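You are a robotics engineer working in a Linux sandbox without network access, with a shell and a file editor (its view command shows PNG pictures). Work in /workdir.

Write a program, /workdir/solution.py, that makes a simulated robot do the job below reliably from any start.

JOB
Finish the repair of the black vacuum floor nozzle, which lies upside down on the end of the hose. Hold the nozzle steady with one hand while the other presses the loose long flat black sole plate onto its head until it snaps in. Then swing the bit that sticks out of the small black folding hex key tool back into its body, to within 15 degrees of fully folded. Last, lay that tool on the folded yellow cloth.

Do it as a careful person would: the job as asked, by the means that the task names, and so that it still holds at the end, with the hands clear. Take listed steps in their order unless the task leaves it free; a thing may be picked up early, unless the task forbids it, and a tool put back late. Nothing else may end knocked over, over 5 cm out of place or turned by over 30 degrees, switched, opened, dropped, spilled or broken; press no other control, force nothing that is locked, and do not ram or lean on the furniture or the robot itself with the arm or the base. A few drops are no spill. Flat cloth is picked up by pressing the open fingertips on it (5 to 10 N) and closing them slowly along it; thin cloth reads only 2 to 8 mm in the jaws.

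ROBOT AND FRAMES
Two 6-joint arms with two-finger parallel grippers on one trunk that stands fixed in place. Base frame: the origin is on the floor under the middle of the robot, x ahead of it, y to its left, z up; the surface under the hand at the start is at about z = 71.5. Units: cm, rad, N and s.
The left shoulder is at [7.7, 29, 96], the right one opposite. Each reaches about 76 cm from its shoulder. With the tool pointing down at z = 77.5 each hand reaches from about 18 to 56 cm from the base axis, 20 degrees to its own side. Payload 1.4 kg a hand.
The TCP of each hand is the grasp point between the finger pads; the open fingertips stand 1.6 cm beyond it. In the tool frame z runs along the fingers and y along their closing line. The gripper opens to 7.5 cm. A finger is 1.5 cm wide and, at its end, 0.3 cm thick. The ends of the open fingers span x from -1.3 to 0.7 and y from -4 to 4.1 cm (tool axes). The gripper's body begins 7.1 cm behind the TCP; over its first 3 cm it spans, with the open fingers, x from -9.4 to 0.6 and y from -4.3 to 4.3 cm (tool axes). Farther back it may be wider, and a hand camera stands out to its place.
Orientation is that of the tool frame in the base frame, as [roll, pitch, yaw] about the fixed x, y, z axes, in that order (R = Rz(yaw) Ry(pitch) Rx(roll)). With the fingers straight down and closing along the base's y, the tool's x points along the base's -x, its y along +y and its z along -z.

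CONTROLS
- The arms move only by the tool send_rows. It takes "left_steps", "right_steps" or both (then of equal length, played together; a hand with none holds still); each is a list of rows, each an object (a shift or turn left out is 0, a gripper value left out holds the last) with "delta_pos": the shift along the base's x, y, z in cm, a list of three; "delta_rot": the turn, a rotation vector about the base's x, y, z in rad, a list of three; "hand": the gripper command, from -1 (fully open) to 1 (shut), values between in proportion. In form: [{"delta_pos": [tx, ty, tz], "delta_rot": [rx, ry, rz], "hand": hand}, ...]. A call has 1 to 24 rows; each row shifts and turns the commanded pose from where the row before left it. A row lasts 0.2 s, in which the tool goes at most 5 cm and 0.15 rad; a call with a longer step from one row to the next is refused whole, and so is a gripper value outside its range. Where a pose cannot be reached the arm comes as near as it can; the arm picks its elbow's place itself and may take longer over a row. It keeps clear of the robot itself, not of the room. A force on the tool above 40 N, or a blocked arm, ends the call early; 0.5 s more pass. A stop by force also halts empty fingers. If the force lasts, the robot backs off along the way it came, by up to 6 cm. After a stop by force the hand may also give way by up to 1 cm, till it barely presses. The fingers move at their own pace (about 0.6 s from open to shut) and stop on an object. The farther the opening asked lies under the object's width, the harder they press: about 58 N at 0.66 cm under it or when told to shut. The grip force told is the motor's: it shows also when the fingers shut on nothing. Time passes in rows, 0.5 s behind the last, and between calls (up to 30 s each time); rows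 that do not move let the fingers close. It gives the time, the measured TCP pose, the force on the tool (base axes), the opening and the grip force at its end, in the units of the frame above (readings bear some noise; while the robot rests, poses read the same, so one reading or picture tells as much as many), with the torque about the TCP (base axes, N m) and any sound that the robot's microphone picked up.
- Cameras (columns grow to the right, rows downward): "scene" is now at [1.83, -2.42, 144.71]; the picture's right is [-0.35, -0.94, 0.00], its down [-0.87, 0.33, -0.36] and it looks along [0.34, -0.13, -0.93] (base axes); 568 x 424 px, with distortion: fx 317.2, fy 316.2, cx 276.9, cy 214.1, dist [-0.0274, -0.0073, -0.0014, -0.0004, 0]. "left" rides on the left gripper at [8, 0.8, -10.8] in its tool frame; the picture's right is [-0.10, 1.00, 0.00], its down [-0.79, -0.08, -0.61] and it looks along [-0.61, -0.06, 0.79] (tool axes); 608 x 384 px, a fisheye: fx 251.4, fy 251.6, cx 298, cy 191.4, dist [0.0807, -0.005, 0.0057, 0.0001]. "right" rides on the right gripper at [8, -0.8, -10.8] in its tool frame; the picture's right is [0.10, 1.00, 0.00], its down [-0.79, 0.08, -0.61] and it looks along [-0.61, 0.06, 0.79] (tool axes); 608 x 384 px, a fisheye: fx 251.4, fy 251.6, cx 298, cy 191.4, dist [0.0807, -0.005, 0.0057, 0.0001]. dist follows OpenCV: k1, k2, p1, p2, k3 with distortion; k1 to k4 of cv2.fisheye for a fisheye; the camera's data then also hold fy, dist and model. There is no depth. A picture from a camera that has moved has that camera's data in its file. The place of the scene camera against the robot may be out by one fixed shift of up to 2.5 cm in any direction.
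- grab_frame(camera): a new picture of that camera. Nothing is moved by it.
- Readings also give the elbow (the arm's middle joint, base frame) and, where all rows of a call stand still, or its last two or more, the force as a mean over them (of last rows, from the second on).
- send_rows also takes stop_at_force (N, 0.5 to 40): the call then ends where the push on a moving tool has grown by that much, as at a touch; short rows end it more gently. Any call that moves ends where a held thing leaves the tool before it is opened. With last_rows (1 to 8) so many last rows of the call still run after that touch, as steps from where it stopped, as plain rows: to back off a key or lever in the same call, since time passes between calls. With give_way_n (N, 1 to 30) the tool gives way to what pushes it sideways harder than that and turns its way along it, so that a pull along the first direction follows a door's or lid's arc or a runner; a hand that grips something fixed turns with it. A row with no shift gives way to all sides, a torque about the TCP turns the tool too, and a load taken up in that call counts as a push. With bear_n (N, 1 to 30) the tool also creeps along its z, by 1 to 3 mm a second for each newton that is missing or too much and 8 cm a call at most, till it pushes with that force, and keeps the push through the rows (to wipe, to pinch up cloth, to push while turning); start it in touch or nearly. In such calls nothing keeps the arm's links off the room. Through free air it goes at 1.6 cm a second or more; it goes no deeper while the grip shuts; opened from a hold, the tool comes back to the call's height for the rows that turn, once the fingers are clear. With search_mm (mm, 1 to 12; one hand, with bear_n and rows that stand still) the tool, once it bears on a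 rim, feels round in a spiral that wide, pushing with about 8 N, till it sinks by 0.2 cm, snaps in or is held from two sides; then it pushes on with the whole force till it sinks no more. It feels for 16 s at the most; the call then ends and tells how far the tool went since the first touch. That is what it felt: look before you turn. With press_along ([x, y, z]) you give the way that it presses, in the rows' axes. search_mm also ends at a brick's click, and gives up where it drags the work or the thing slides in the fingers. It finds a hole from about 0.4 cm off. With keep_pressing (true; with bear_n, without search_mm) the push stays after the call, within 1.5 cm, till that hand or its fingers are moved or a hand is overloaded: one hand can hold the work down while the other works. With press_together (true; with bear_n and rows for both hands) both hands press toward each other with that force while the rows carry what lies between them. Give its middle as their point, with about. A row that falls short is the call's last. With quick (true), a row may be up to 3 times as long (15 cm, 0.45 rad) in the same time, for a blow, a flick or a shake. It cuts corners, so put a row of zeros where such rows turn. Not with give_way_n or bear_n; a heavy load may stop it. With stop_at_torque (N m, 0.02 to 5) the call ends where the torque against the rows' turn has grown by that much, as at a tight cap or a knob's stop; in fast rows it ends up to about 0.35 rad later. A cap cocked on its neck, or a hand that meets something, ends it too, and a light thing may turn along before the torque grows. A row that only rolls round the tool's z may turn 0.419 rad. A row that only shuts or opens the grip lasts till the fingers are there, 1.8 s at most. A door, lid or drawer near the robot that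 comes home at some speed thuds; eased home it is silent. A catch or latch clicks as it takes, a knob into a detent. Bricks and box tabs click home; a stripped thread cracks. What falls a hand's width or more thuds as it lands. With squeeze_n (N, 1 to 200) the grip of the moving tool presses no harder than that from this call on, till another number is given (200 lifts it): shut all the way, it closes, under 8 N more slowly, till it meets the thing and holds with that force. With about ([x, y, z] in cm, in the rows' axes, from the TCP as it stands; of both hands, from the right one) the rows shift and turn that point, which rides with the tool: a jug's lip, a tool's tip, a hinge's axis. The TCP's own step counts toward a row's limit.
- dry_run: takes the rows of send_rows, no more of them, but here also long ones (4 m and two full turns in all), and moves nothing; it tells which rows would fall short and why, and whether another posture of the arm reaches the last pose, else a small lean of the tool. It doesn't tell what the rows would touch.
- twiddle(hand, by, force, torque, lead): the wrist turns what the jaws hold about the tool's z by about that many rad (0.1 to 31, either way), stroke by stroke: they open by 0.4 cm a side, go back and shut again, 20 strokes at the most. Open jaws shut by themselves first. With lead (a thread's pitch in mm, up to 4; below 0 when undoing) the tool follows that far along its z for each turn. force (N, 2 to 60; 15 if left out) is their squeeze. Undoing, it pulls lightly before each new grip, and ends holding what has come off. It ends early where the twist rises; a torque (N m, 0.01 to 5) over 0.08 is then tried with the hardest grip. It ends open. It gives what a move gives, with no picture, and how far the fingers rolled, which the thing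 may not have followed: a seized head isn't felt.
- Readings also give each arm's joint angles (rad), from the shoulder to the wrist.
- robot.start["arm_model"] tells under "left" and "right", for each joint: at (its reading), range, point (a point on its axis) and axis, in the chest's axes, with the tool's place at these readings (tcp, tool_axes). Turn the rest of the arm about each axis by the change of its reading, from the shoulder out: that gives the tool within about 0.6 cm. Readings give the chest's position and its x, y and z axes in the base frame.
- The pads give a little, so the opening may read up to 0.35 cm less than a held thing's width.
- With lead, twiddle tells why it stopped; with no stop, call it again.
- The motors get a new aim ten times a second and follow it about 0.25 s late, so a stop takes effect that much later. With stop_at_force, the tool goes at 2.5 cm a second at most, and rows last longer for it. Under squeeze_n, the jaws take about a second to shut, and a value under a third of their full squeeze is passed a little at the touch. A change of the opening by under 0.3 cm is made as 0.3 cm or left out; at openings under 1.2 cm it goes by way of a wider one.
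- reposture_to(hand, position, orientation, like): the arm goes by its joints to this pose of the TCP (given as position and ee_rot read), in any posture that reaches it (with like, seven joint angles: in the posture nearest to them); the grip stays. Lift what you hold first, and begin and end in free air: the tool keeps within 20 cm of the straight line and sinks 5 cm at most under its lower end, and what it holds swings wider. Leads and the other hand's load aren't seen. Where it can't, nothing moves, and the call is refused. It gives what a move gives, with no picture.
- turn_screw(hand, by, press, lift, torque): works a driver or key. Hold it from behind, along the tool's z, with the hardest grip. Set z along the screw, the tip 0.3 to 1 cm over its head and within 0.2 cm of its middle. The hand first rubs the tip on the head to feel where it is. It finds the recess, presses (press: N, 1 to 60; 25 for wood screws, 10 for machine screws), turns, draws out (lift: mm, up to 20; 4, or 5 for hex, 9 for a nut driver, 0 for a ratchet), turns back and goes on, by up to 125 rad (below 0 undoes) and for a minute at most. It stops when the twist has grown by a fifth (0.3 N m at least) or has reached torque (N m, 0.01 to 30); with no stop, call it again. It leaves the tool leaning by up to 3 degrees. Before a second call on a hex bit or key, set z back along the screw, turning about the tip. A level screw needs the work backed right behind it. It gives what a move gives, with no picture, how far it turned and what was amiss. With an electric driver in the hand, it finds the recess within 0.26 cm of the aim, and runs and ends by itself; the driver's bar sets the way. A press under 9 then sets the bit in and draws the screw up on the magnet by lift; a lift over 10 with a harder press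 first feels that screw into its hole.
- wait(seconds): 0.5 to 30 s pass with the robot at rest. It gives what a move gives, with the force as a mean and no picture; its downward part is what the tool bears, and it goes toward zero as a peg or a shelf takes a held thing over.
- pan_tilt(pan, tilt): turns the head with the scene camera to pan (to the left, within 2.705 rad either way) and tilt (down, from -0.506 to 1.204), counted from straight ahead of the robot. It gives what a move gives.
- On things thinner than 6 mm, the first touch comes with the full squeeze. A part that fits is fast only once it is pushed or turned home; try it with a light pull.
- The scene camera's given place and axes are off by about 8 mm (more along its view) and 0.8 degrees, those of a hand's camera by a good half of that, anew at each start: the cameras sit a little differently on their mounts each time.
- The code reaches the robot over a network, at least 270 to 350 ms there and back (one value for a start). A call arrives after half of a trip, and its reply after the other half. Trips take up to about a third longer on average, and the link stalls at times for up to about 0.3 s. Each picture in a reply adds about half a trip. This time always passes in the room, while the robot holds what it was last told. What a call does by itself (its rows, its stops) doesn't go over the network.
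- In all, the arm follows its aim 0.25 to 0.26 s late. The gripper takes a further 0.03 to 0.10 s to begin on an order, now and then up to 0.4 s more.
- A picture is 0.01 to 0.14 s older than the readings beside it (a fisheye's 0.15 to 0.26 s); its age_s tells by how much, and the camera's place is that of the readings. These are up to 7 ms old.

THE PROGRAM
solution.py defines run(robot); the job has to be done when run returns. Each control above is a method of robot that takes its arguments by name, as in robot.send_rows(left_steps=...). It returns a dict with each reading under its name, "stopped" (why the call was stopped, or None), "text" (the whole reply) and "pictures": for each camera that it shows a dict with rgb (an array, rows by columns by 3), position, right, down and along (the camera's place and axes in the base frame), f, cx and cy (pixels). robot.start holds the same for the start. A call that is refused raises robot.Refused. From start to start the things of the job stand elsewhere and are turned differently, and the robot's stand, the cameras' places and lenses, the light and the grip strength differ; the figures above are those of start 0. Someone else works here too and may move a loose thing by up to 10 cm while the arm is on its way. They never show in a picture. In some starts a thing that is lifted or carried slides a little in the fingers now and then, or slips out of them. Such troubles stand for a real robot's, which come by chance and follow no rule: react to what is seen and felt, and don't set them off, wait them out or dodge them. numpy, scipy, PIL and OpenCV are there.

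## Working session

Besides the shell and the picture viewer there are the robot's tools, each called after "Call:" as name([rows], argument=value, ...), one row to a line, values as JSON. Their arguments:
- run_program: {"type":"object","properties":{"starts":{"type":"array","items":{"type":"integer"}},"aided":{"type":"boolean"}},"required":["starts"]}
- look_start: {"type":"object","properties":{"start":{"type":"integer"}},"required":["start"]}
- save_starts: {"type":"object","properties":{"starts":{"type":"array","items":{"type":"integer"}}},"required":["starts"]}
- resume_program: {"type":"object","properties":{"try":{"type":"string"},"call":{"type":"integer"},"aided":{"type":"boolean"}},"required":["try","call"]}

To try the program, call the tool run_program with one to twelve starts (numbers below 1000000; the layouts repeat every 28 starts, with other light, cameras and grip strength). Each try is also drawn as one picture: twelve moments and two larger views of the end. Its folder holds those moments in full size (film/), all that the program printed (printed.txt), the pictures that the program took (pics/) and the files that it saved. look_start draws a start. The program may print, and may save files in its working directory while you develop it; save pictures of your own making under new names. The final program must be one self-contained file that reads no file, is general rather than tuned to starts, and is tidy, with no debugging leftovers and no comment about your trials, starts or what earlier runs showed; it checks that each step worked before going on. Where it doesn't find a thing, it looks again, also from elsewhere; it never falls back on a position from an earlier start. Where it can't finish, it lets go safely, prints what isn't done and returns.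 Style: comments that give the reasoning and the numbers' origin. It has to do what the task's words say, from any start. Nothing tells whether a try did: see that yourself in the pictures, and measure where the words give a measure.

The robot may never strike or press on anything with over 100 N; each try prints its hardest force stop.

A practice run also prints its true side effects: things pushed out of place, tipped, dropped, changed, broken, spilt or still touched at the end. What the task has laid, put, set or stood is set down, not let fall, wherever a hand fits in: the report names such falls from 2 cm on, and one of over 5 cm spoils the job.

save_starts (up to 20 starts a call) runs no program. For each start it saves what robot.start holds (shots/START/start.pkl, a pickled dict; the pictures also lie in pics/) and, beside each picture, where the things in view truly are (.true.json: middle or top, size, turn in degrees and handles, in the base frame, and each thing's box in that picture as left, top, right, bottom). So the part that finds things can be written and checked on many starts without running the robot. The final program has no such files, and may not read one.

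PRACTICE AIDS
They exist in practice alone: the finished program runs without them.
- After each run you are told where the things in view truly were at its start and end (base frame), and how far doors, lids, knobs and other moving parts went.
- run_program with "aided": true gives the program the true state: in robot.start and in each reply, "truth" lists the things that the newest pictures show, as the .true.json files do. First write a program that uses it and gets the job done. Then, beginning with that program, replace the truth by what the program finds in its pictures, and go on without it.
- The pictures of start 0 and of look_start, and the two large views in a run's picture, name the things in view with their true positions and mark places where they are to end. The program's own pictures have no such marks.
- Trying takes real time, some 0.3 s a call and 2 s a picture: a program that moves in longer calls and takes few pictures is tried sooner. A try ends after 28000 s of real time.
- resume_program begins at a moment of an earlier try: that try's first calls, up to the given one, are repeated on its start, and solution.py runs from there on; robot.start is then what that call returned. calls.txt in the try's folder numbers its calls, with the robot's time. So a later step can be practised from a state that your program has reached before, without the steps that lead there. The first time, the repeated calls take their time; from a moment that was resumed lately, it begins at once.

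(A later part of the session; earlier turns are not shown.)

View /workdir/view/a.png

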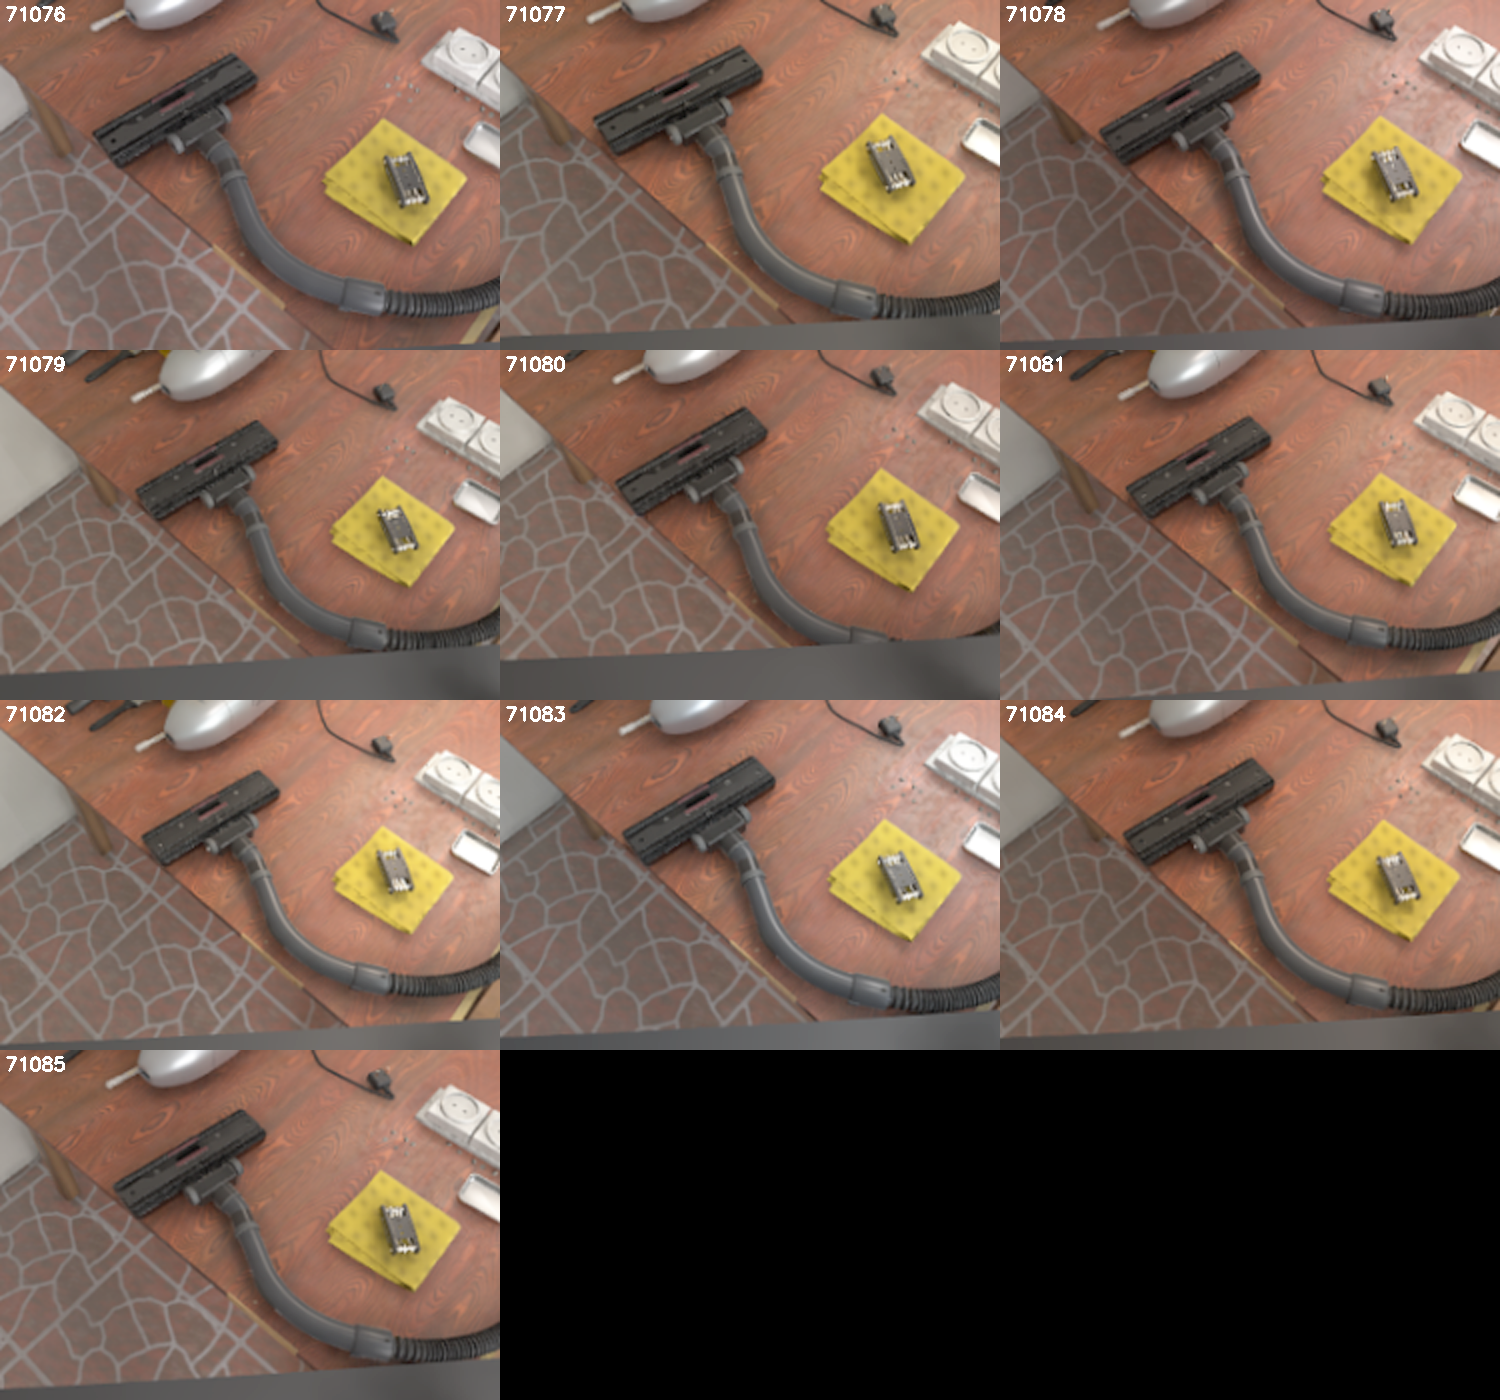

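Call:
run_program(starts=[71086,71087,71088,71089,71090,71091,71092,71093,71094])

```text
start 71086: the program ran to its end; ended at 350 s after 213 calls; force stops 0; side effects: none; picture: runs/087_start71086/film.png
truly, at the start (base frame, cm): vacuum floor nozzle middle [41.7, -1.5, 73.5], turned 105.0 degrees; nozzle head middle [50.2, 2.9, 72.8], turned to 0.0 degrees (shut -14.0, open 14.0); fold-out cross-head bit middle [53.1, -14.3, 72.5], turned to 178.0 degrees (shut 0.0, open 180.0); folding hex key tool middle [50.6, -18.9, 72.6], turned -26.0 degrees; folded cleaning cloth middle [36.1, -27.6, 72.5], turned -135.0 degrees; five millimetre hex key middle [49.5, -20.7, 72.7], turned to 0.0 degrees (shut 0.0, open 180.0); six millimetre hex key middle [50.3, -21.1, 72.7], turned to 0.0 degrees (shut 0.0, open 180.0); steel parts dish middle [40.7, -44.2, 72.3], turned -131.0 degrees; vacuum hose handle middle [27.3, -13.0, 73.4], turned 105.0 degrees; three millimetre hex key middle [52.4, -17.4, 72.6], turned to 0.0 degrees (shut 0.0, open 180.0); grit crumb by the sockets middle [52.7, -41.7, 71.8], turned 13.0 degrees; far nozzle wheel middle [47.9, -4.0, 74.4], turned to 0.0 degrees (shut 0.0, open 360.0); near nozzle wheel middle [42.9, 3.4, 74.4], turned to 0.0 degrees (shut 0.0, open 360.0); black hand vacuum plug middle [67.5, -32.2, 73.4], turned 110.0 degrees
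truly, at the end (base frame, cm): vacuum floor nozzle middle [41.8, -1.3, 73.5], turned 103.0 degrees; nozzle head middle [50.5, 2.8, 72.8], turned to -0.0 degrees (shut -14.0, open 14.0); fold-out cross-head bit middle [35.1, -28.3, 74.3], turned to 12.8 degrees (shut 0.0, open 180.0); folding hex key tool middle [36.5, -28.4, 74.6], turned 96.0 degrees; folded cleaning cloth middle [36.1, -27.6, 72.5], turned -135.0 degrees; two millimetre hex key middle [34.5, -29.5, 74.7], turned to 0.1 degrees (shut 0.0, open 180.0); three millimetre hex key middle [34.3, -27.6, 74.7], turned to 0.1 degrees (shut 0.0, open 180.0); five millimetre hex key middle [38.6, -28.5, 74.7], turned to 0.1 degrees (shut 0.0, open 180.0); steel parts dish middle [40.7, -44.2, 72.3], turned -131.0 degrees; six millimetre hex key middle [38.5, -27.6, 74.7], turned to 0.1 degrees (shut 0.0, open 180.0); vacuum hose handle middle [27.3, -12.7, 73.4], turned 105.0 degrees
truly, parts that move: nozzle head turns from -14 (shut) to 14 (open) degrees: 0 at the start, 0 to 0 on the way, -0 at the end; fold-out cross-head bit turns from 0 (shut) to 180 (open) degrees: 178 at the start, 12.7 to 180 on the way, 12.8 at the end; five millimetre hex key turns from 0 (shut) to 180 (open) degrees: 0 at the start, 0 to 0.1 on the way, 0.1 at the end; six millimetre hex key turns from 0 (shut) to 180 (open) degrees: 0 at the start, 0 to 0.1 on the way, 0.1 at the end; three millimetre hex key turns from 0 (shut) to 180 (open) degrees: 0 at the start, 0 to 0.1 on the way, 0.1 at the end; far nozzle wheel turns from 0 (shut) to 360 (open) degrees: 0 at the start, 0 to 0 on the way, 0 at the end; near nozzle wheel turns from 0 (shut) to 360 (open) degrees: 0 at the start, 0 to 0 on the way, 0 at the end; fan speed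 knob turns from 0 (shut) to 100 (open) degrees: 0 at the start, 0 to 0 on the way, 0 at the end
laying the tool on the cloth: stopped in row 6 (right hand): the held thing left the tool; the commanded pose is now the measured one
Done: the sole plate is snapped in, and the folded tool lies on the cloth.

start 71087: the program ran to its end; ended at 304 s after 189 calls; force stops 0; side effects: none; picture: runs/087_start71087/film.png
truly, at the start (base frame, cm): vacuum floor nozzle middle [45.2, -5.0, 73.5], turned 105.0 degrees; nozzle head middle [53.7, -0.6, 72.8], turned to 0.0 degrees (shut -14.0, open 14.0); folding hex key tool middle [59.2, -18.7, 72.6], turned -56.0 degrees; folded cleaning cloth middle [39.6, -31.1, 72.5], turned -135.0 degrees; vacuum hose handle middle [30.8, -16.5, 73.4], turned 105.0 degrees; plastic chip middle [15.2, -29.7, 71.6], turned -165.0 degrees; near nozzle wheel middle [46.4, -0.2, 74.4], turned to 0.0 degrees (shut 0.0, open 360.0); far nozzle wheel middle [51.4, -7.5, 74.4], turned to 0.0 degrees (shut 0.0, open 360.0); steel parts dish middle [44.2, -47.7, 72.3], turned -131.0 degrees; nozzle sole plate middle [63.0, 7.8, 72.0], turned -135.0 degrees
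truly, at the end (base frame, cm): vacuum floor nozzle middle [45.2, -4.8, 73.5], turned 105.0 degrees; nozzle head middle [53.6, -0.3, 72.8], turned to -0.0 degrees (shut -14.0, open 14.0); fold-out cross-head bit middle [37.0, -30.4, 74.3], turned to 12.3 degrees (shut 0.0, open 180.0); folding hex key tool middle [38.4, -30.6, 74.6], turned 91.0 degrees; folded cleaning cloth middle [39.6, -31.0, 72.5], turned -135.0 degrees; two millimetre hex key middle [36.3, -31.5, 74.7], turned to 0.1 degrees (shut 0.0, open 180.0); three millimetre hex key middle [36.3, -29.7, 74.7], turned to 0.1 degrees (shut 0.0, open 180.0); six millimetre hex key middle [40.5, -30.0, 74.7], turned to 0.1 degrees (shut 0.0, open 180.0); steel parts dish middle [44.2, -47.7, 72.3], turned -131.0 degrees; vacuum hose handle middle [30.8, -16.3, 73.4], turned 105.0 degrees; plastic chip middle [29.4, -8.3, 71.6], turned -165.0 degrees
truly, parts that move: nozzle head turns from -14 (shut) to 14 (open) degrees: 0 at the start, 0 to 0 on the way, -0 at the end; near nozzle wheel turns from 0 (shut) to 360 (open) degrees: 0 at the start, 0 to 0 on the way, 0 at the end; far nozzle wheel turns from 0 (shut) to 360 (open) degrees: 0 at the start, 0 to 0 on the way, 0 at the end; fold-out cross-head bit turns from 0 (shut) to 180 (open) degrees: 178 at the start, 12.2 to 180 on the way, 12.3 at the end; six millimetre hex key turns from 0 (shut) to 180 (open) degrees: 0 at the start, 0 to 0.1 on the way, 0.1 at the end; four millimetre hex key turns from 0 (shut) to 180 (open) degrees: 0 at the start, 0 to 0.1 on the way, 0.1 at the end; five millimetre hex key turns from 0 (shut) to 180 (open) degrees: 0 at the start, 0 to 0.1 on the way, 0.1 at the end; three millimetre hex key turns from 0 (shut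) to 180 (open) degrees: 0 at the start, 0 to 0.1 on the way, 0.1 at the end
Done: the sole plate is snapped in, and the folded tool lies on the cloth.

start 71088: the program ran to its end; ended at 626 s after 379 calls; force stops 1, the hardest at 40 N; side effects: none; picture: runs/087_start71088/film.png
truly, at the start (base frame, cm): vacuum floor nozzle middle [48.8, -1.5, 73.5], turned 105.0 degrees; nozzle head middle [57.2, 2.9, 72.8], turned to 0.0 degrees (shut -14.0, open 14.0); fold-out cross-head bit middle [58.6, -14.4, 72.5], turned to 178.0 degrees (shut 0.0, open 180.0); folding hex key tool middle [57.8, -19.6, 72.6], turned -7.0 degrees; folded cleaning cloth middle [43.1, -27.6, 72.5], turned -135.0 degrees; near nozzle wheel middle [49.9, 3.4, 74.4], turned to 0.0 degrees (shut 0.0, open 360.0); vacuum hose handle middle [34.3, -13.0, 73.4], turned 105.0 degrees; far nozzle wheel middle [54.9, -4.0, 74.4], turned to 0.0 degrees (shut 0.0, open 360.0); steel parts dish middle [47.7, -44.2, 72.3], turned -131.0 degrees; six millimetre hex key middle [58.1, -21.7, 72.7], turned to 0.0 degrees (shut 0.0, open 180.0); nozzle sole plate middle [66.5, 11.4, 72.0], turned -135.0 degrees
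truly, at the end (base frame, cm): vacuum floor nozzle middle [49.1, -1.0, 73.5], turned 101.0 degrees; nozzle head middle [57.8, 2.9, 72.8], turned to -0.0 degrees (shut -14.0, open 14.0); fold-out cross-head bit middle [41.9, -27.4, 74.4], turned to 9.0 degrees (shut 0.0, open 180.0); folding hex key tool middle [43.2, -27.4, 74.6], turned 96.0 degrees; folded cleaning cloth middle [43.1, -27.4, 72.5], turned -136.0 degrees; steel parts dish middle [47.7, -44.2, 72.3], turned -131.0 degrees; vacuum hose handle middle [34.4, -12.1, 73.4], turned 105.0 degrees
truly, parts that move: nozzle head turns from -14 (shut) to 14 (open) degrees: 0 at the start, -0.2 to 0.8 on the way, -0 at the end; fold-out cross-head bit turns from 0 (shut) to 180 (open) degrees: 178 at the start, 8.9 to 179.1 on the way, 9 at the end; near nozzle wheel turns from 0 (shut) to 360 (open) degrees: 0 at the start, 0 to 0.1 on the way, 0.1 at the end; far nozzle wheel turns from 0 (shut) to 360 (open) degrees: 0 at the start, 0 to 0.1 on the way, 0.1 at the end; six millimetre hex key turns from 0 (shut) to 180 (open) degrees: 0 at the start, 0 to 0.3 on the way, 0.3 at the end; two millimetre hex key turns from 0 (shut) to 180 (open) degrees: 0 at the start, 0 to 0.1 on the way, 0.1 at the end; three millimetre hex key turns from 0 (shut) to 180 (open) degrees: 0 at the start, 0 to 0.5 on the way, 0.5 at the end; four millimetre hex key turns from 0 (shut) to 180 (open) degrees: 0 at the start, 0 to 0.1 on the way, 0.1 at the end
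snapping the sole plate in: stopped in row 1 (left hand): the force on the tool passed its limit at 40 N (the readings are from after the stop); the commanded pose is now the measured one
Done: the sole plate is snapped in, and the folded tool lies on the cloth.

start 71089: the program ran to its end; ended at 353 s after 223 calls; force stops 0; side effects: none; picture: runs/087_start71089/film.png
truly, at the start (base frame, cm): vacuum floor nozzle middle [48.8, -1.5, 73.5], turned 105.0 degrees; nozzle head middle [57.2, 2.9, 72.8], turned to 0.0 degrees (shut -14.0, open 14.0); fold-out cross-head bit middle [56.9, -22.7, 72.5], turned to 178.0 degrees (shut 0.0, open 180.0); folding hex key tool middle [60.9, -19.2, 72.6], turned 134.0 degrees; folded cleaning cloth middle [43.1, -27.6, 72.5], turned -135.0 degrees; near nozzle wheel middle [49.9, 3.4, 74.4], turned to 0.0 degrees (shut 0.0, open 360.0); vacuum hose handle middle [34.3, -13.0, 73.4], turned 105.0 degrees; far nozzle wheel middle [54.9, -4.0, 74.4], turned to 0.0 degrees (shut 0.0, open 360.0); plastic chip middle [18.7, -26.2, 71.6], turned -165.0 degrees; nozzle sole plate middle [66.5, 11.4, 72.0], turned -135.0 degrees; steel parts dish middle [47.7, -44.2, 72.3], turned -131.0 degrees
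truly, at the end (base frame, cm): vacuum floor nozzle middle [48.9, -1.4, 73.5], turned 104.0 degrees; nozzle head middle [57.4, 2.8, 72.8], turned to -0.0 degrees (shut -14.0, open 14.0); fold-out cross-head bit middle [40.8, -27.4, 74.3], turned to 12.9 degrees (shut 0.0, open 180.0); folding hex key tool middle [42.2, -27.5, 74.6], turned 93.0 degrees; folded cleaning cloth middle [43.1, -27.5, 72.5], turned -135.0 degrees; three millimetre hex key middle [40.1, -26.7, 74.7], turned to 0.1 degrees (shut 0.0, open 180.0); six millimetre hex key middle [44.3, -26.8, 74.7], turned to 0.2 degrees (shut 0.0, open 180.0); steel parts dish middle [47.7, -44.2, 72.3], turned -131.0 degrees; vacuum hose handle middle [34.4, -12.9, 73.4], turned 105.0 degrees; plastic chip middle [33.0, -4.8, 71.6], turned -165.0 degrees
truly, parts that move: nozzle head turns from -14 (shut) to 14 (open) degrees: 0 at the start, 0 to 0 on the way, -0 at the end; fold-out cross-head bit turns from 0 (shut) to 180 (open) degrees: 178 at the start, 12.8 to 180 on the way, 12.9 at the end; near nozzle wheel turns from 0 (shut) to 360 (open) degrees: 0 at the start, 0 to 0 on the way, 0 at the end; far nozzle wheel turns from 0 (shut) to 360 (open) degrees: 0 at the start, 0 to 0 on the way, 0 at the end; two millimetre hex key turns from 0 (shut) to 180 (open) degrees: 0 at the start, 0 to 0.1 on the way, 0.1 at the end; hand vacuum switch turns from -11 (shut) to 11 (open) degrees: -11 at the start, -11 to -11 on the way, -11 at the end; six millimetre hex key turns from 0 (shut) to 180 (open) degrees: 0 at the start, 0 to 0.2 on the way, 0.2 at the end; three millimetre hex key turns from 0 (shut) to 180 (open) degrees: 0 at the start, 0 to 0.1 on the way, 0.1 at the end
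Done: the sole plate is snapped in, and the folded tool lies on the cloth.

start 71090: the program ran to its end; ended at 314 s after 201 calls; force stops 0; side effects: none; picture: runs/087_start71090/film.png
truly, at the start (base frame, cm): vacuum floor nozzle middle [41.7, -1.5, 73.5], turned 105.0 degrees; nozzle head middle [50.2, 2.9, 72.8], turned to 0.0 degrees (shut -14.0, open 14.0); folding hex key tool middle [54.4, -18.5, 72.6], turned -105.0 degrees; folded cleaning cloth middle [36.1, -27.6, 72.5], turned -135.0 degrees; vacuum hose handle middle [27.3, -13.0, 73.4], turned 105.0 degrees; six millimetre hex key middle [52.2, -18.5, 72.7], turned to 0.0 degrees (shut 0.0, open 180.0); five millimetre hex key middle [52.5, -17.6, 72.7], turned to 0.0 degrees (shut 0.0, open 180.0); far nozzle wheel middle [47.9, -4.0, 74.4], turned to 0.0 degrees (shut 0.0, open 360.0); steel parts dish middle [40.7, -44.2, 72.3], turned -131.0 degrees; near nozzle wheel middle [42.9, 3.4, 74.4], turned to 0.0 degrees (shut 0.0, open 360.0); black hand vacuum plug middle [67.5, -32.2, 73.4], turned 110.0 degrees
truly, at the end (base frame, cm): vacuum floor nozzle middle [41.7, -1.3, 73.5], turned 105.0 degrees; nozzle head middle [50.2, 3.1, 72.8], turned to -0.0 degrees (shut -14.0, open 14.0); fold-out cross-head bit middle [37.1, -27.6, 74.4], turned to 11.1 degrees (shut 0.0, open 180.0); folding hex key tool middle [35.7, -27.6, 74.6], turned -83.0 degrees; folded cleaning cloth middle [36.1, -27.6, 72.5], turned -135.0 degrees; six millimetre hex key middle [33.7, -28.4, 74.7], turned to 0.1 degrees (shut 0.0, open 180.0); five millimetre hex key middle [33.6, -27.5, 74.7], turned to 0.1 degrees (shut 0.0, open 180.0); four millimetre hex key middle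 [33.5, -26.9, 74.7], turned to 0.1 degrees (shut 0.0, open 180.0); steel parts dish middle [40.7, -44.2, 72.3], turned -131.0 degrees; vacuum hose handle middle [27.3, -12.8, 73.4], turned 105.0 degrees; plastic chip middle [25.9, -4.8, 71.6], turned -165.0 degrees
truly, parts that move: nozzle head turns from -14 (shut) to 14 (open) degrees: 0 at the start, 0 to 0 on the way, -0 at the end; six millimetre hex key turns from 0 (shut) to 180 (open) degrees: 0 at the start, 0 to 0.1 on the way, 0.1 at the end; five millimetre hex key turns from 0 (shut) to 180 (open) degrees: 0 at the start, 0 to 0.1 on the way, 0.1 at the end; far nozzle wheel turns from 0 (shut) to 360 (open) degrees: 0 at the start, 0 to 0 on the way, 0 at the end; near nozzle wheel turns from 0 (shut) to 360 (open) degrees: 0 at the start, 0 to 0 on the way, 0 at the end; fold-out cross-head bit turns from 0 (shut) to 180 (open) degrees: 178 at the start, 11 to 179.9 on the way, 11.1 at the end; four millimetre hex key turns from 0 (shut) to 180 (open) degrees: 0 at the start, 0 to 0.1 on the way, 0.1 at the end; two millimetre hex key turns from 0 (shut) to 180 (open) degrees: 0 at the start, 0 to 0.1 on the way, 0.1 at the end
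Done: the sole plate is snapped in, and the folded tool lies on the cloth.

start 71091: the program ran to its end; ended at 331 s after 197 calls; force stops 0; side effects: none; picture: runs/087_start71091/film.png
truly, at the start (base frame, cm): vacuum floor nozzle middle [45.2, 2.1, 73.5], turned 105.0 degrees; nozzle head middle [53.7, 6.5, 72.8], turned to 0.0 degrees (shut -14.0, open 14.0); folding hex key tool middle [55.0, -11.9, 72.6], turned -49.0 degrees; folded cleaning cloth middle [39.6, -24.0, 72.5], turned -135.0 degrees; vacuum hose handle middle [30.8, -9.4, 73.4], turned 105.0 degrees; six millimetre hex key middle [53.8, -13.7, 72.7], turned to 0.0 degrees (shut 0.0, open 180.0); plastic chip middle [15.2, -22.7, 71.6], turned -165.0 degrees; near nozzle wheel middle [46.4, 6.9, 74.4], turned to 0.0 degrees (shut 0.0, open 360.0); far nozzle wheel middle [51.4, -0.5, 74.4], turned to 0.0 degrees (shut 0.0, open 360.0); steel parts dish middle [44.2, -40.7, 72.3], turned -131.0 degrees; nozzle sole plate middle [63.0, 14.9, 72.0], turned -135.0 degrees; black hand vacuum plug middle [71.1, -28.6, 73.4], turned 110.0 degrees
truly, at the end (base frame, cm): vacuum floor nozzle middle [45.2, 2.3, 73.5], turned 105.0 degrees; nozzle head middle [53.7, 6.7, 72.8], turned to -0.0 degrees (shut -14.0, open 14.0); fold-out cross-head bit middle [37.5, -23.7, 74.3], turned to 11.8 degrees (shut 0.0, open 180.0); folding hex key tool middle [38.9, -23.6, 74.6], turned 101.0 degrees; folded cleaning cloth middle [39.6, -23.7, 72.5], turned -135.0 degrees; two millimetre hex key middle [37.0, -24.9, 74.7], turned to 0.1 degrees (shut 0.0, open 180.0); steel parts dish middle [44.2, -40.7, 72.3], turned -131.0 degrees; three millimetre hex key middle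 [36.6, -23.1, 74.7], turned to 0.1 degrees (shut 0.0, open 180.0); five millimetre hex key middle [41.0, -23.5, 74.7], turned to 0.1 degrees (shut 0.0, open 180.0); six millimetre hex key middle [40.8, -22.6, 74.7], turned to 0.1 degrees (shut 0.0, open 180.0); vacuum hose handle middle [30.8, -9.3, 73.4], turned 105.0 degrees
truly, parts that move: nozzle head turns from -14 (shut) to 14 (open) degrees: 0 at the start, 0 to 0.1 on the way, -0 at the end; six millimetre hex key turns from 0 (shut) to 180 (open) degrees: 0 at the start, 0 to 0.1 on the way, 0.1 at the end; near nozzle wheel turns from 0 (shut) to 360 (open) degrees: 0 at the start, 0 to 0 on the way, 0 at the end; far nozzle wheel turns from 0 (shut) to 360 (open) degrees: 0 at the start, 0 to 0 on the way, 0 at the end; fold-out cross-head bit turns from 0 (shut) to 180 (open) degrees: 178 at the start, 11.7 to 180 on the way, 11.8 at the end; five millimetre hex key turns from 0 (shut) to 180 (open) degrees: 0 at the start, 0 to 0.1 on the way, 0.1 at the end; fan speed knob turns from 0 (shut) to 100 (open) degrees: 0 at the start, 0 to 0 on the way, 0 at the end; two millimetre hex key turns from 0 (shut) to 180 (open) degrees: 0 at the start, 0 to 0.1 on the way, 0.1 at the end
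Done: the sole plate is snapped in, and the folded tool lies on the cloth.

start 71092: the program ran to its end; ended at 386 s after 228 calls; force stops 0; side effects: none; picture: runs/087_start71092/film.png
truly, at the start (base frame, cm): vacuum floor nozzle middle [35.5, -1.5, 73.5], turned 150.0 degrees; nozzle head middle [38.4, 7.6, 72.8], turned to 0.0 degrees (shut -14.0, open 14.0); folding hex key tool middle [55.8, -7.2, 72.6], turned 26.0 degrees; folded cleaning cloth middle [50.0, -24.0, 72.5], turned -90.0 degrees; near nozzle wheel middle [32.9, 2.7, 74.4], turned to 0.0 degrees (shut 0.0, open 360.0); vacuum hose handle middle [33.4, -19.9, 73.4], turned 150.0 degrees; far nozzle wheel middle [41.7, 1.0, 74.4], turned to 0.0 degrees (shut 0.0, open 360.0); nozzle sole plate middle [39.0, 20.1, 72.0], turned -90.0 degrees; hand vacuum dust cup middle [50.4, 25.8, 76.8], turned -95.0 degrees; six millimetre hex key middle [57.2, -8.8, 72.7], turned to 0.0 degrees (shut 0.0, open 180.0); dust cup release button middle [58.8, 22.4, 82.6], slid to -0.0 (shut 0.0, open 0.3); hand vacuum switch middle [58.9, 25.0, 86.4], turned to -11.0 degrees (shut -11.0, open 11.0); clear-handled screwdriver middle [46.8, 31.1, 72.0], turned -99.0 degrees; fan speed knob middle [53.0, 39.4, 97.5], turned to 0.0 degrees (shut 0.0, open 100.0); silver hand vacuum middle [66.7, 24.3, 79.7], turned -95.0 degrees; steel parts dish middle [65.0, -32.5, 72.3], turned -86.0 degrees
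truly, at the end (base frame, cm): vacuum floor nozzle middle [35.4, -1.5, 73.5], turned 150.0 degrees; nozzle head middle [38.2, 7.6, 72.8], turned to -0.0 degrees (shut -14.0, open 14.0); fold-out cross-head bit middle [47.7, -23.8, 74.3], turned to 12.9 degrees (shut 0.0, open 180.0); folding hex key tool middle [49.1, -23.8, 74.6], turned 99.0 degrees; folded cleaning cloth middle [50.0, -24.0, 72.5], turned -90.0 degrees; fan speed knob middle [53.0, 39.4, 97.5], turned to 0.0 degrees (shut 0.0, open 100.0); fan front grille middle [54.5, 45.2, 87.0], turned -91.0 degrees; black dusting brush attachment middle [43.2, 49.9, 73.4], turned -86.0 degrees; clear-handled screwdriver middle [46.8, 31.1, 72.0], turned -99.0 degrees; black-handled paint brush middle [46.0, 43.7, 72.1], turned -89.0 degrees; vacuum hose handle middle [33.4, -19.9, 73.4], turned 150.0 degrees; fan rotor middle [58.7, 45.2, 87.0], turned to -0.0 degrees (shut 0.0, open 360.0); yellow desk fan middle [60.2, 45.1, 86.2], turned -91.0 degrees; hand vacuum dust cup middle [50.4, 25.8, 76.8], turned -95.0 degrees; hand vacuum switch middle [58.9, 25.0, 86.4], turned to -11.0 degrees (shut -11.0, open 11.0); dust cup release button middle [58.8, 22.4, 82.6], slid to -0.0 (shut 0.0, open 0.3)
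truly, parts that move: nozzle head turns from -14 (shut) to 14 (open) degrees: 0 at the start, 0 to 0.1 on the way, -0 at the end; near nozzle wheel turns from 0 (shut) to 360 (open) degrees: 0 at the start, 0 to 0 on the way, 0 at the end; far nozzle wheel turns from 0 (shut) to 360 (open) degrees: 0 at the start, 0 to 0 on the way, 0 at the end; six millimetre hex key turns from 0 (shut) to 180 (open) degrees: 0 at the start, 0 to 0.2 on the way, 0.2 at the end; dust cup release button slides from 0 (shut) to 3 (open) mm: -0 at the start, -0 to -0 on the way, -0 at the end; hand vacuum switch turns from -11 (shut) to 11 (open) degrees: -11 at the start, -11 to -11 on the way, -11 at the end; fan speed knob turns from 0 (shut) to 100 (open) degrees: 0 at the start, 0 to 0 on the way, 0 at the end; fan rotor turns from 0 (shut) to 360 (open) degrees: -0 at the start, -0 to -0 on the way, -0 at the end
Done: the sole plate is snapped in, and the folded tool lies on the cloth.

start 71093: the program ran to its end; ended at 367 s after 220 calls; force stops 0; side effects: none; picture: runs/087_start71093/film.png
truly, at the start (base frame, cm): vacuum floor nozzle middle [45.2, 2.1, 73.5], turned 105.0 degrees; nozzle head middle [53.7, 6.5, 72.8], turned to 0.0 degrees (shut -14.0, open 14.0); fold-out cross-head bit middle [54.2, -8.6, 72.5], turned to 178.0 degrees (shut 0.0, open 180.0); folding hex key tool middle [57.2, -12.9, 72.6], turned 37.0 degrees; folded cleaning cloth middle [39.6, -24.0, 72.5], turned -135.0 degrees; near nozzle wheel middle [46.4, 6.9, 74.4], turned to 0.0 degrees (shut 0.0, open 360.0); vacuum hose handle middle [30.8, -9.4, 73.4], turned 105.0 degrees; far nozzle wheel middle [51.4, -0.5, 74.4], turned to 0.0 degrees (shut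 0.0, open 360.0); plastic chip middle [15.2, -22.7, 71.6], turned -165.0 degrees; nozzle sole plate middle [63.0, 14.9, 72.0], turned -135.0 degrees; steel parts dish middle [44.2, -40.7, 72.3], turned -131.0 degrees; hand vacuum dust cup middle [75.1, 10.9, 76.8], turned -140.0 degrees; clear-handled screwdriver middle [76.3, 17.2, 72.0], turned -144.0 degrees; black hand vacuum plug middle [71.1, -28.6, 73.4], turned 110.0 degrees; hand vacuum switch middle [80.5, 4.3, 86.4], turned to -11.0 degrees (shut -11.0, open 11.0)
truly, at the end (base frame, cm): vacuum floor nozzle middle [45.2, 2.2, 73.5], turned 105.0 degrees; nozzle head middle [53.7, 6.7, 72.8], turned to -0.0 degrees (shut -14.0, open 14.0); fold-out cross-head bit middle [36.9, -24.2, 74.3], turned to 12.9 degrees (shut 0.0, open 180.0); folding hex key tool middle [38.4, -24.2, 74.6], turned 100.0 degrees; folded cleaning cloth middle [39.6, -24.0, 72.5], turned -135.0 degrees; two millimetre hex key middle [36.4, -25.4, 74.7], turned to 0.2 degrees (shut 0.0, open 180.0); steel parts dish middle [44.2, -40.7, 72.3], turned -131.0 degrees; three millimetre hex key middle [36.1, -23.6, 74.7], turned to 0.2 degrees (shut 0.0, open 180.0); five millimetre hex key middle [40.5, -24.1, 74.7], turned to 0.2 degrees (shut 0.0, open 180.0); six millimetre hex key middle [40.3, -23.2, 74.7], turned to 0.2 degrees (shut 0.0, open 180.0); vacuum hose handle middle [30.8, -9.3, 73.4], turned 105.0 degrees; near nozzle wheel middle [46.4, 7.1, 74.4], turned to 0.0 degrees (shut 0.0, open 360.0)
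truly, parts that move: nozzle head turns from -14 (shut) to 14 (open) degrees: 0 at the start, 0 to 0 on the way, -0 at the end; fold-out cross-head bit turns from 0 (shut) to 180 (open) degrees: 178 at the start, 12.8 to 180 on the way, 12.9 at the end; near nozzle wheel turns from 0 (shut) to 360 (open) degrees: 0 at the start, 0 to 0 on the way, 0 at the end; far nozzle wheel turns from 0 (shut) to 360 (open) degrees: 0 at the start, 0 to 0 on the way, 0 at the end; hand vacuum switch turns from -11 (shut) to 11 (open) degrees: -11 at the start, -11 to -11 on the way, -11 at the end; two millimetre hex key turns from 0 (shut) to 180 (open) degrees: 0 at the start, 0 to 0.2 on the way, 0.2 at the end; three millimetre hex key turns from 0 (shut) to 180 (open) degrees: 0 at the start, 0 to 0.2 on the way, 0.2 at the end; four millimetre hex key turns from 0 (shut) to 180 (open) degrees: 0 at the start, 0 to 0.2 on the way, 0.2 at the end
Done: the sole plate is snapped in, and the folded tool lies on the cloth.

start 71094: the program ran to its end; ended at 584 s after 383 calls; force stops 0; side effects: none; picture: runs/087_start71094/film.png
truly, at the start (base frame, cm): vacuum floor nozzle middle [48.8, -1.5, 73.5], turned 105.0 degrees; nozzle head middle [57.2, 2.9, 72.8], turned to 0.0 degrees (shut -14.0, open 14.0); folding hex key tool middle [61.7, -16.6, 72.6], turned -175.0 degrees; folded cleaning cloth middle [43.1, -27.6, 72.5], turned -135.0 degrees; vacuum hose handle middle [34.3, -13.0, 73.4], turned 105.0 degrees; near nozzle wheel middle [49.9, 3.4, 74.4], turned to 0.0 degrees (shut 0.0, open 360.0); far nozzle wheel middle [54.9, -4.0, 74.4], turned to 0.0 degrees (shut 0.0, open 360.0); steel parts dish middle [47.7, -44.2, 72.3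], turned -131.0 degrees
truly, at the end (base frame, cm): vacuum floor nozzle middle [48.7, -1.2, 73.5], turned 106.0 degrees; nozzle head middle [57.1, 3.4, 72.8], turned to -0.0 degrees (shut -14.0, open 14.0); folding hex key tool middle [42.3, -28.2, 74.6], turned -88.0 degrees; folded cleaning cloth middle [43.2, -27.9, 72.5], turned -135.0 degrees; six millimetre hex key middle [40.2, -28.8, 74.7], turned to 0.2 degrees (shut 0.0, open 180.0); five millimetre hex key middle [40.2, -27.9, 74.7], turned to 0.2 degrees (shut 0.0, open 180.0); four millimetre hex key middle [40.2, -27.3, 74.7], turned to 0.2 degrees (shut 0.0, open 180.0); steel parts dish middle [47.7, -44.2, 72.3], turned -131.0 degrees; vacuum hose handle middle [34.4, -12.8, 73.4], turned 105.0 degrees; plastic chip middle [33.0, -4.8, 71.6], turned -165.0 degrees
truly, parts that move: nozzle head turns from -14 (shut) to 14 (open) degrees: 0 at the start, -2.5 to 0.1 on the way, -0 at the end; near nozzle wheel turns from 0 (shut) to 360 (open) degrees: 0 at the start, 0 to 0.2 on the way, 0.2 at the end; far nozzle wheel turns from 0 (shut) to 360 (open) degrees: 0 at the start, 0 to 0.2 on the way, 0.2 at the end; fold-out cross-head bit turns from 0 (shut) to 180 (open) degrees: 178 at the start, 12.7 to 178.3 on the way, 12.8 at the end; six millimetre hex key turns from 0 (shut) to 180 (open) degrees: 0 at the start, 0 to 0.2 on the way, 0.2 at the end; five millimetre hex key turns from 0 (shut) to 180 (open) degrees: 0 at the start, 0 to 0.2 on the way, 0.2 at the end; four millimetre hex key turns from 0 (shut) to 180 (open) degrees: 0 at the start, 0 to 0.2 on the way, 0.2 at the end; two millimetre hex key turns from 0 (shut) to 180 (open) degrees: 0 at the start, 0 to 0.2 on the way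, 0.2 at the end
folding the bit: the bit still sticks out
Done: the sole plate is snapped in, and the folded tool lies on the cloth.
```

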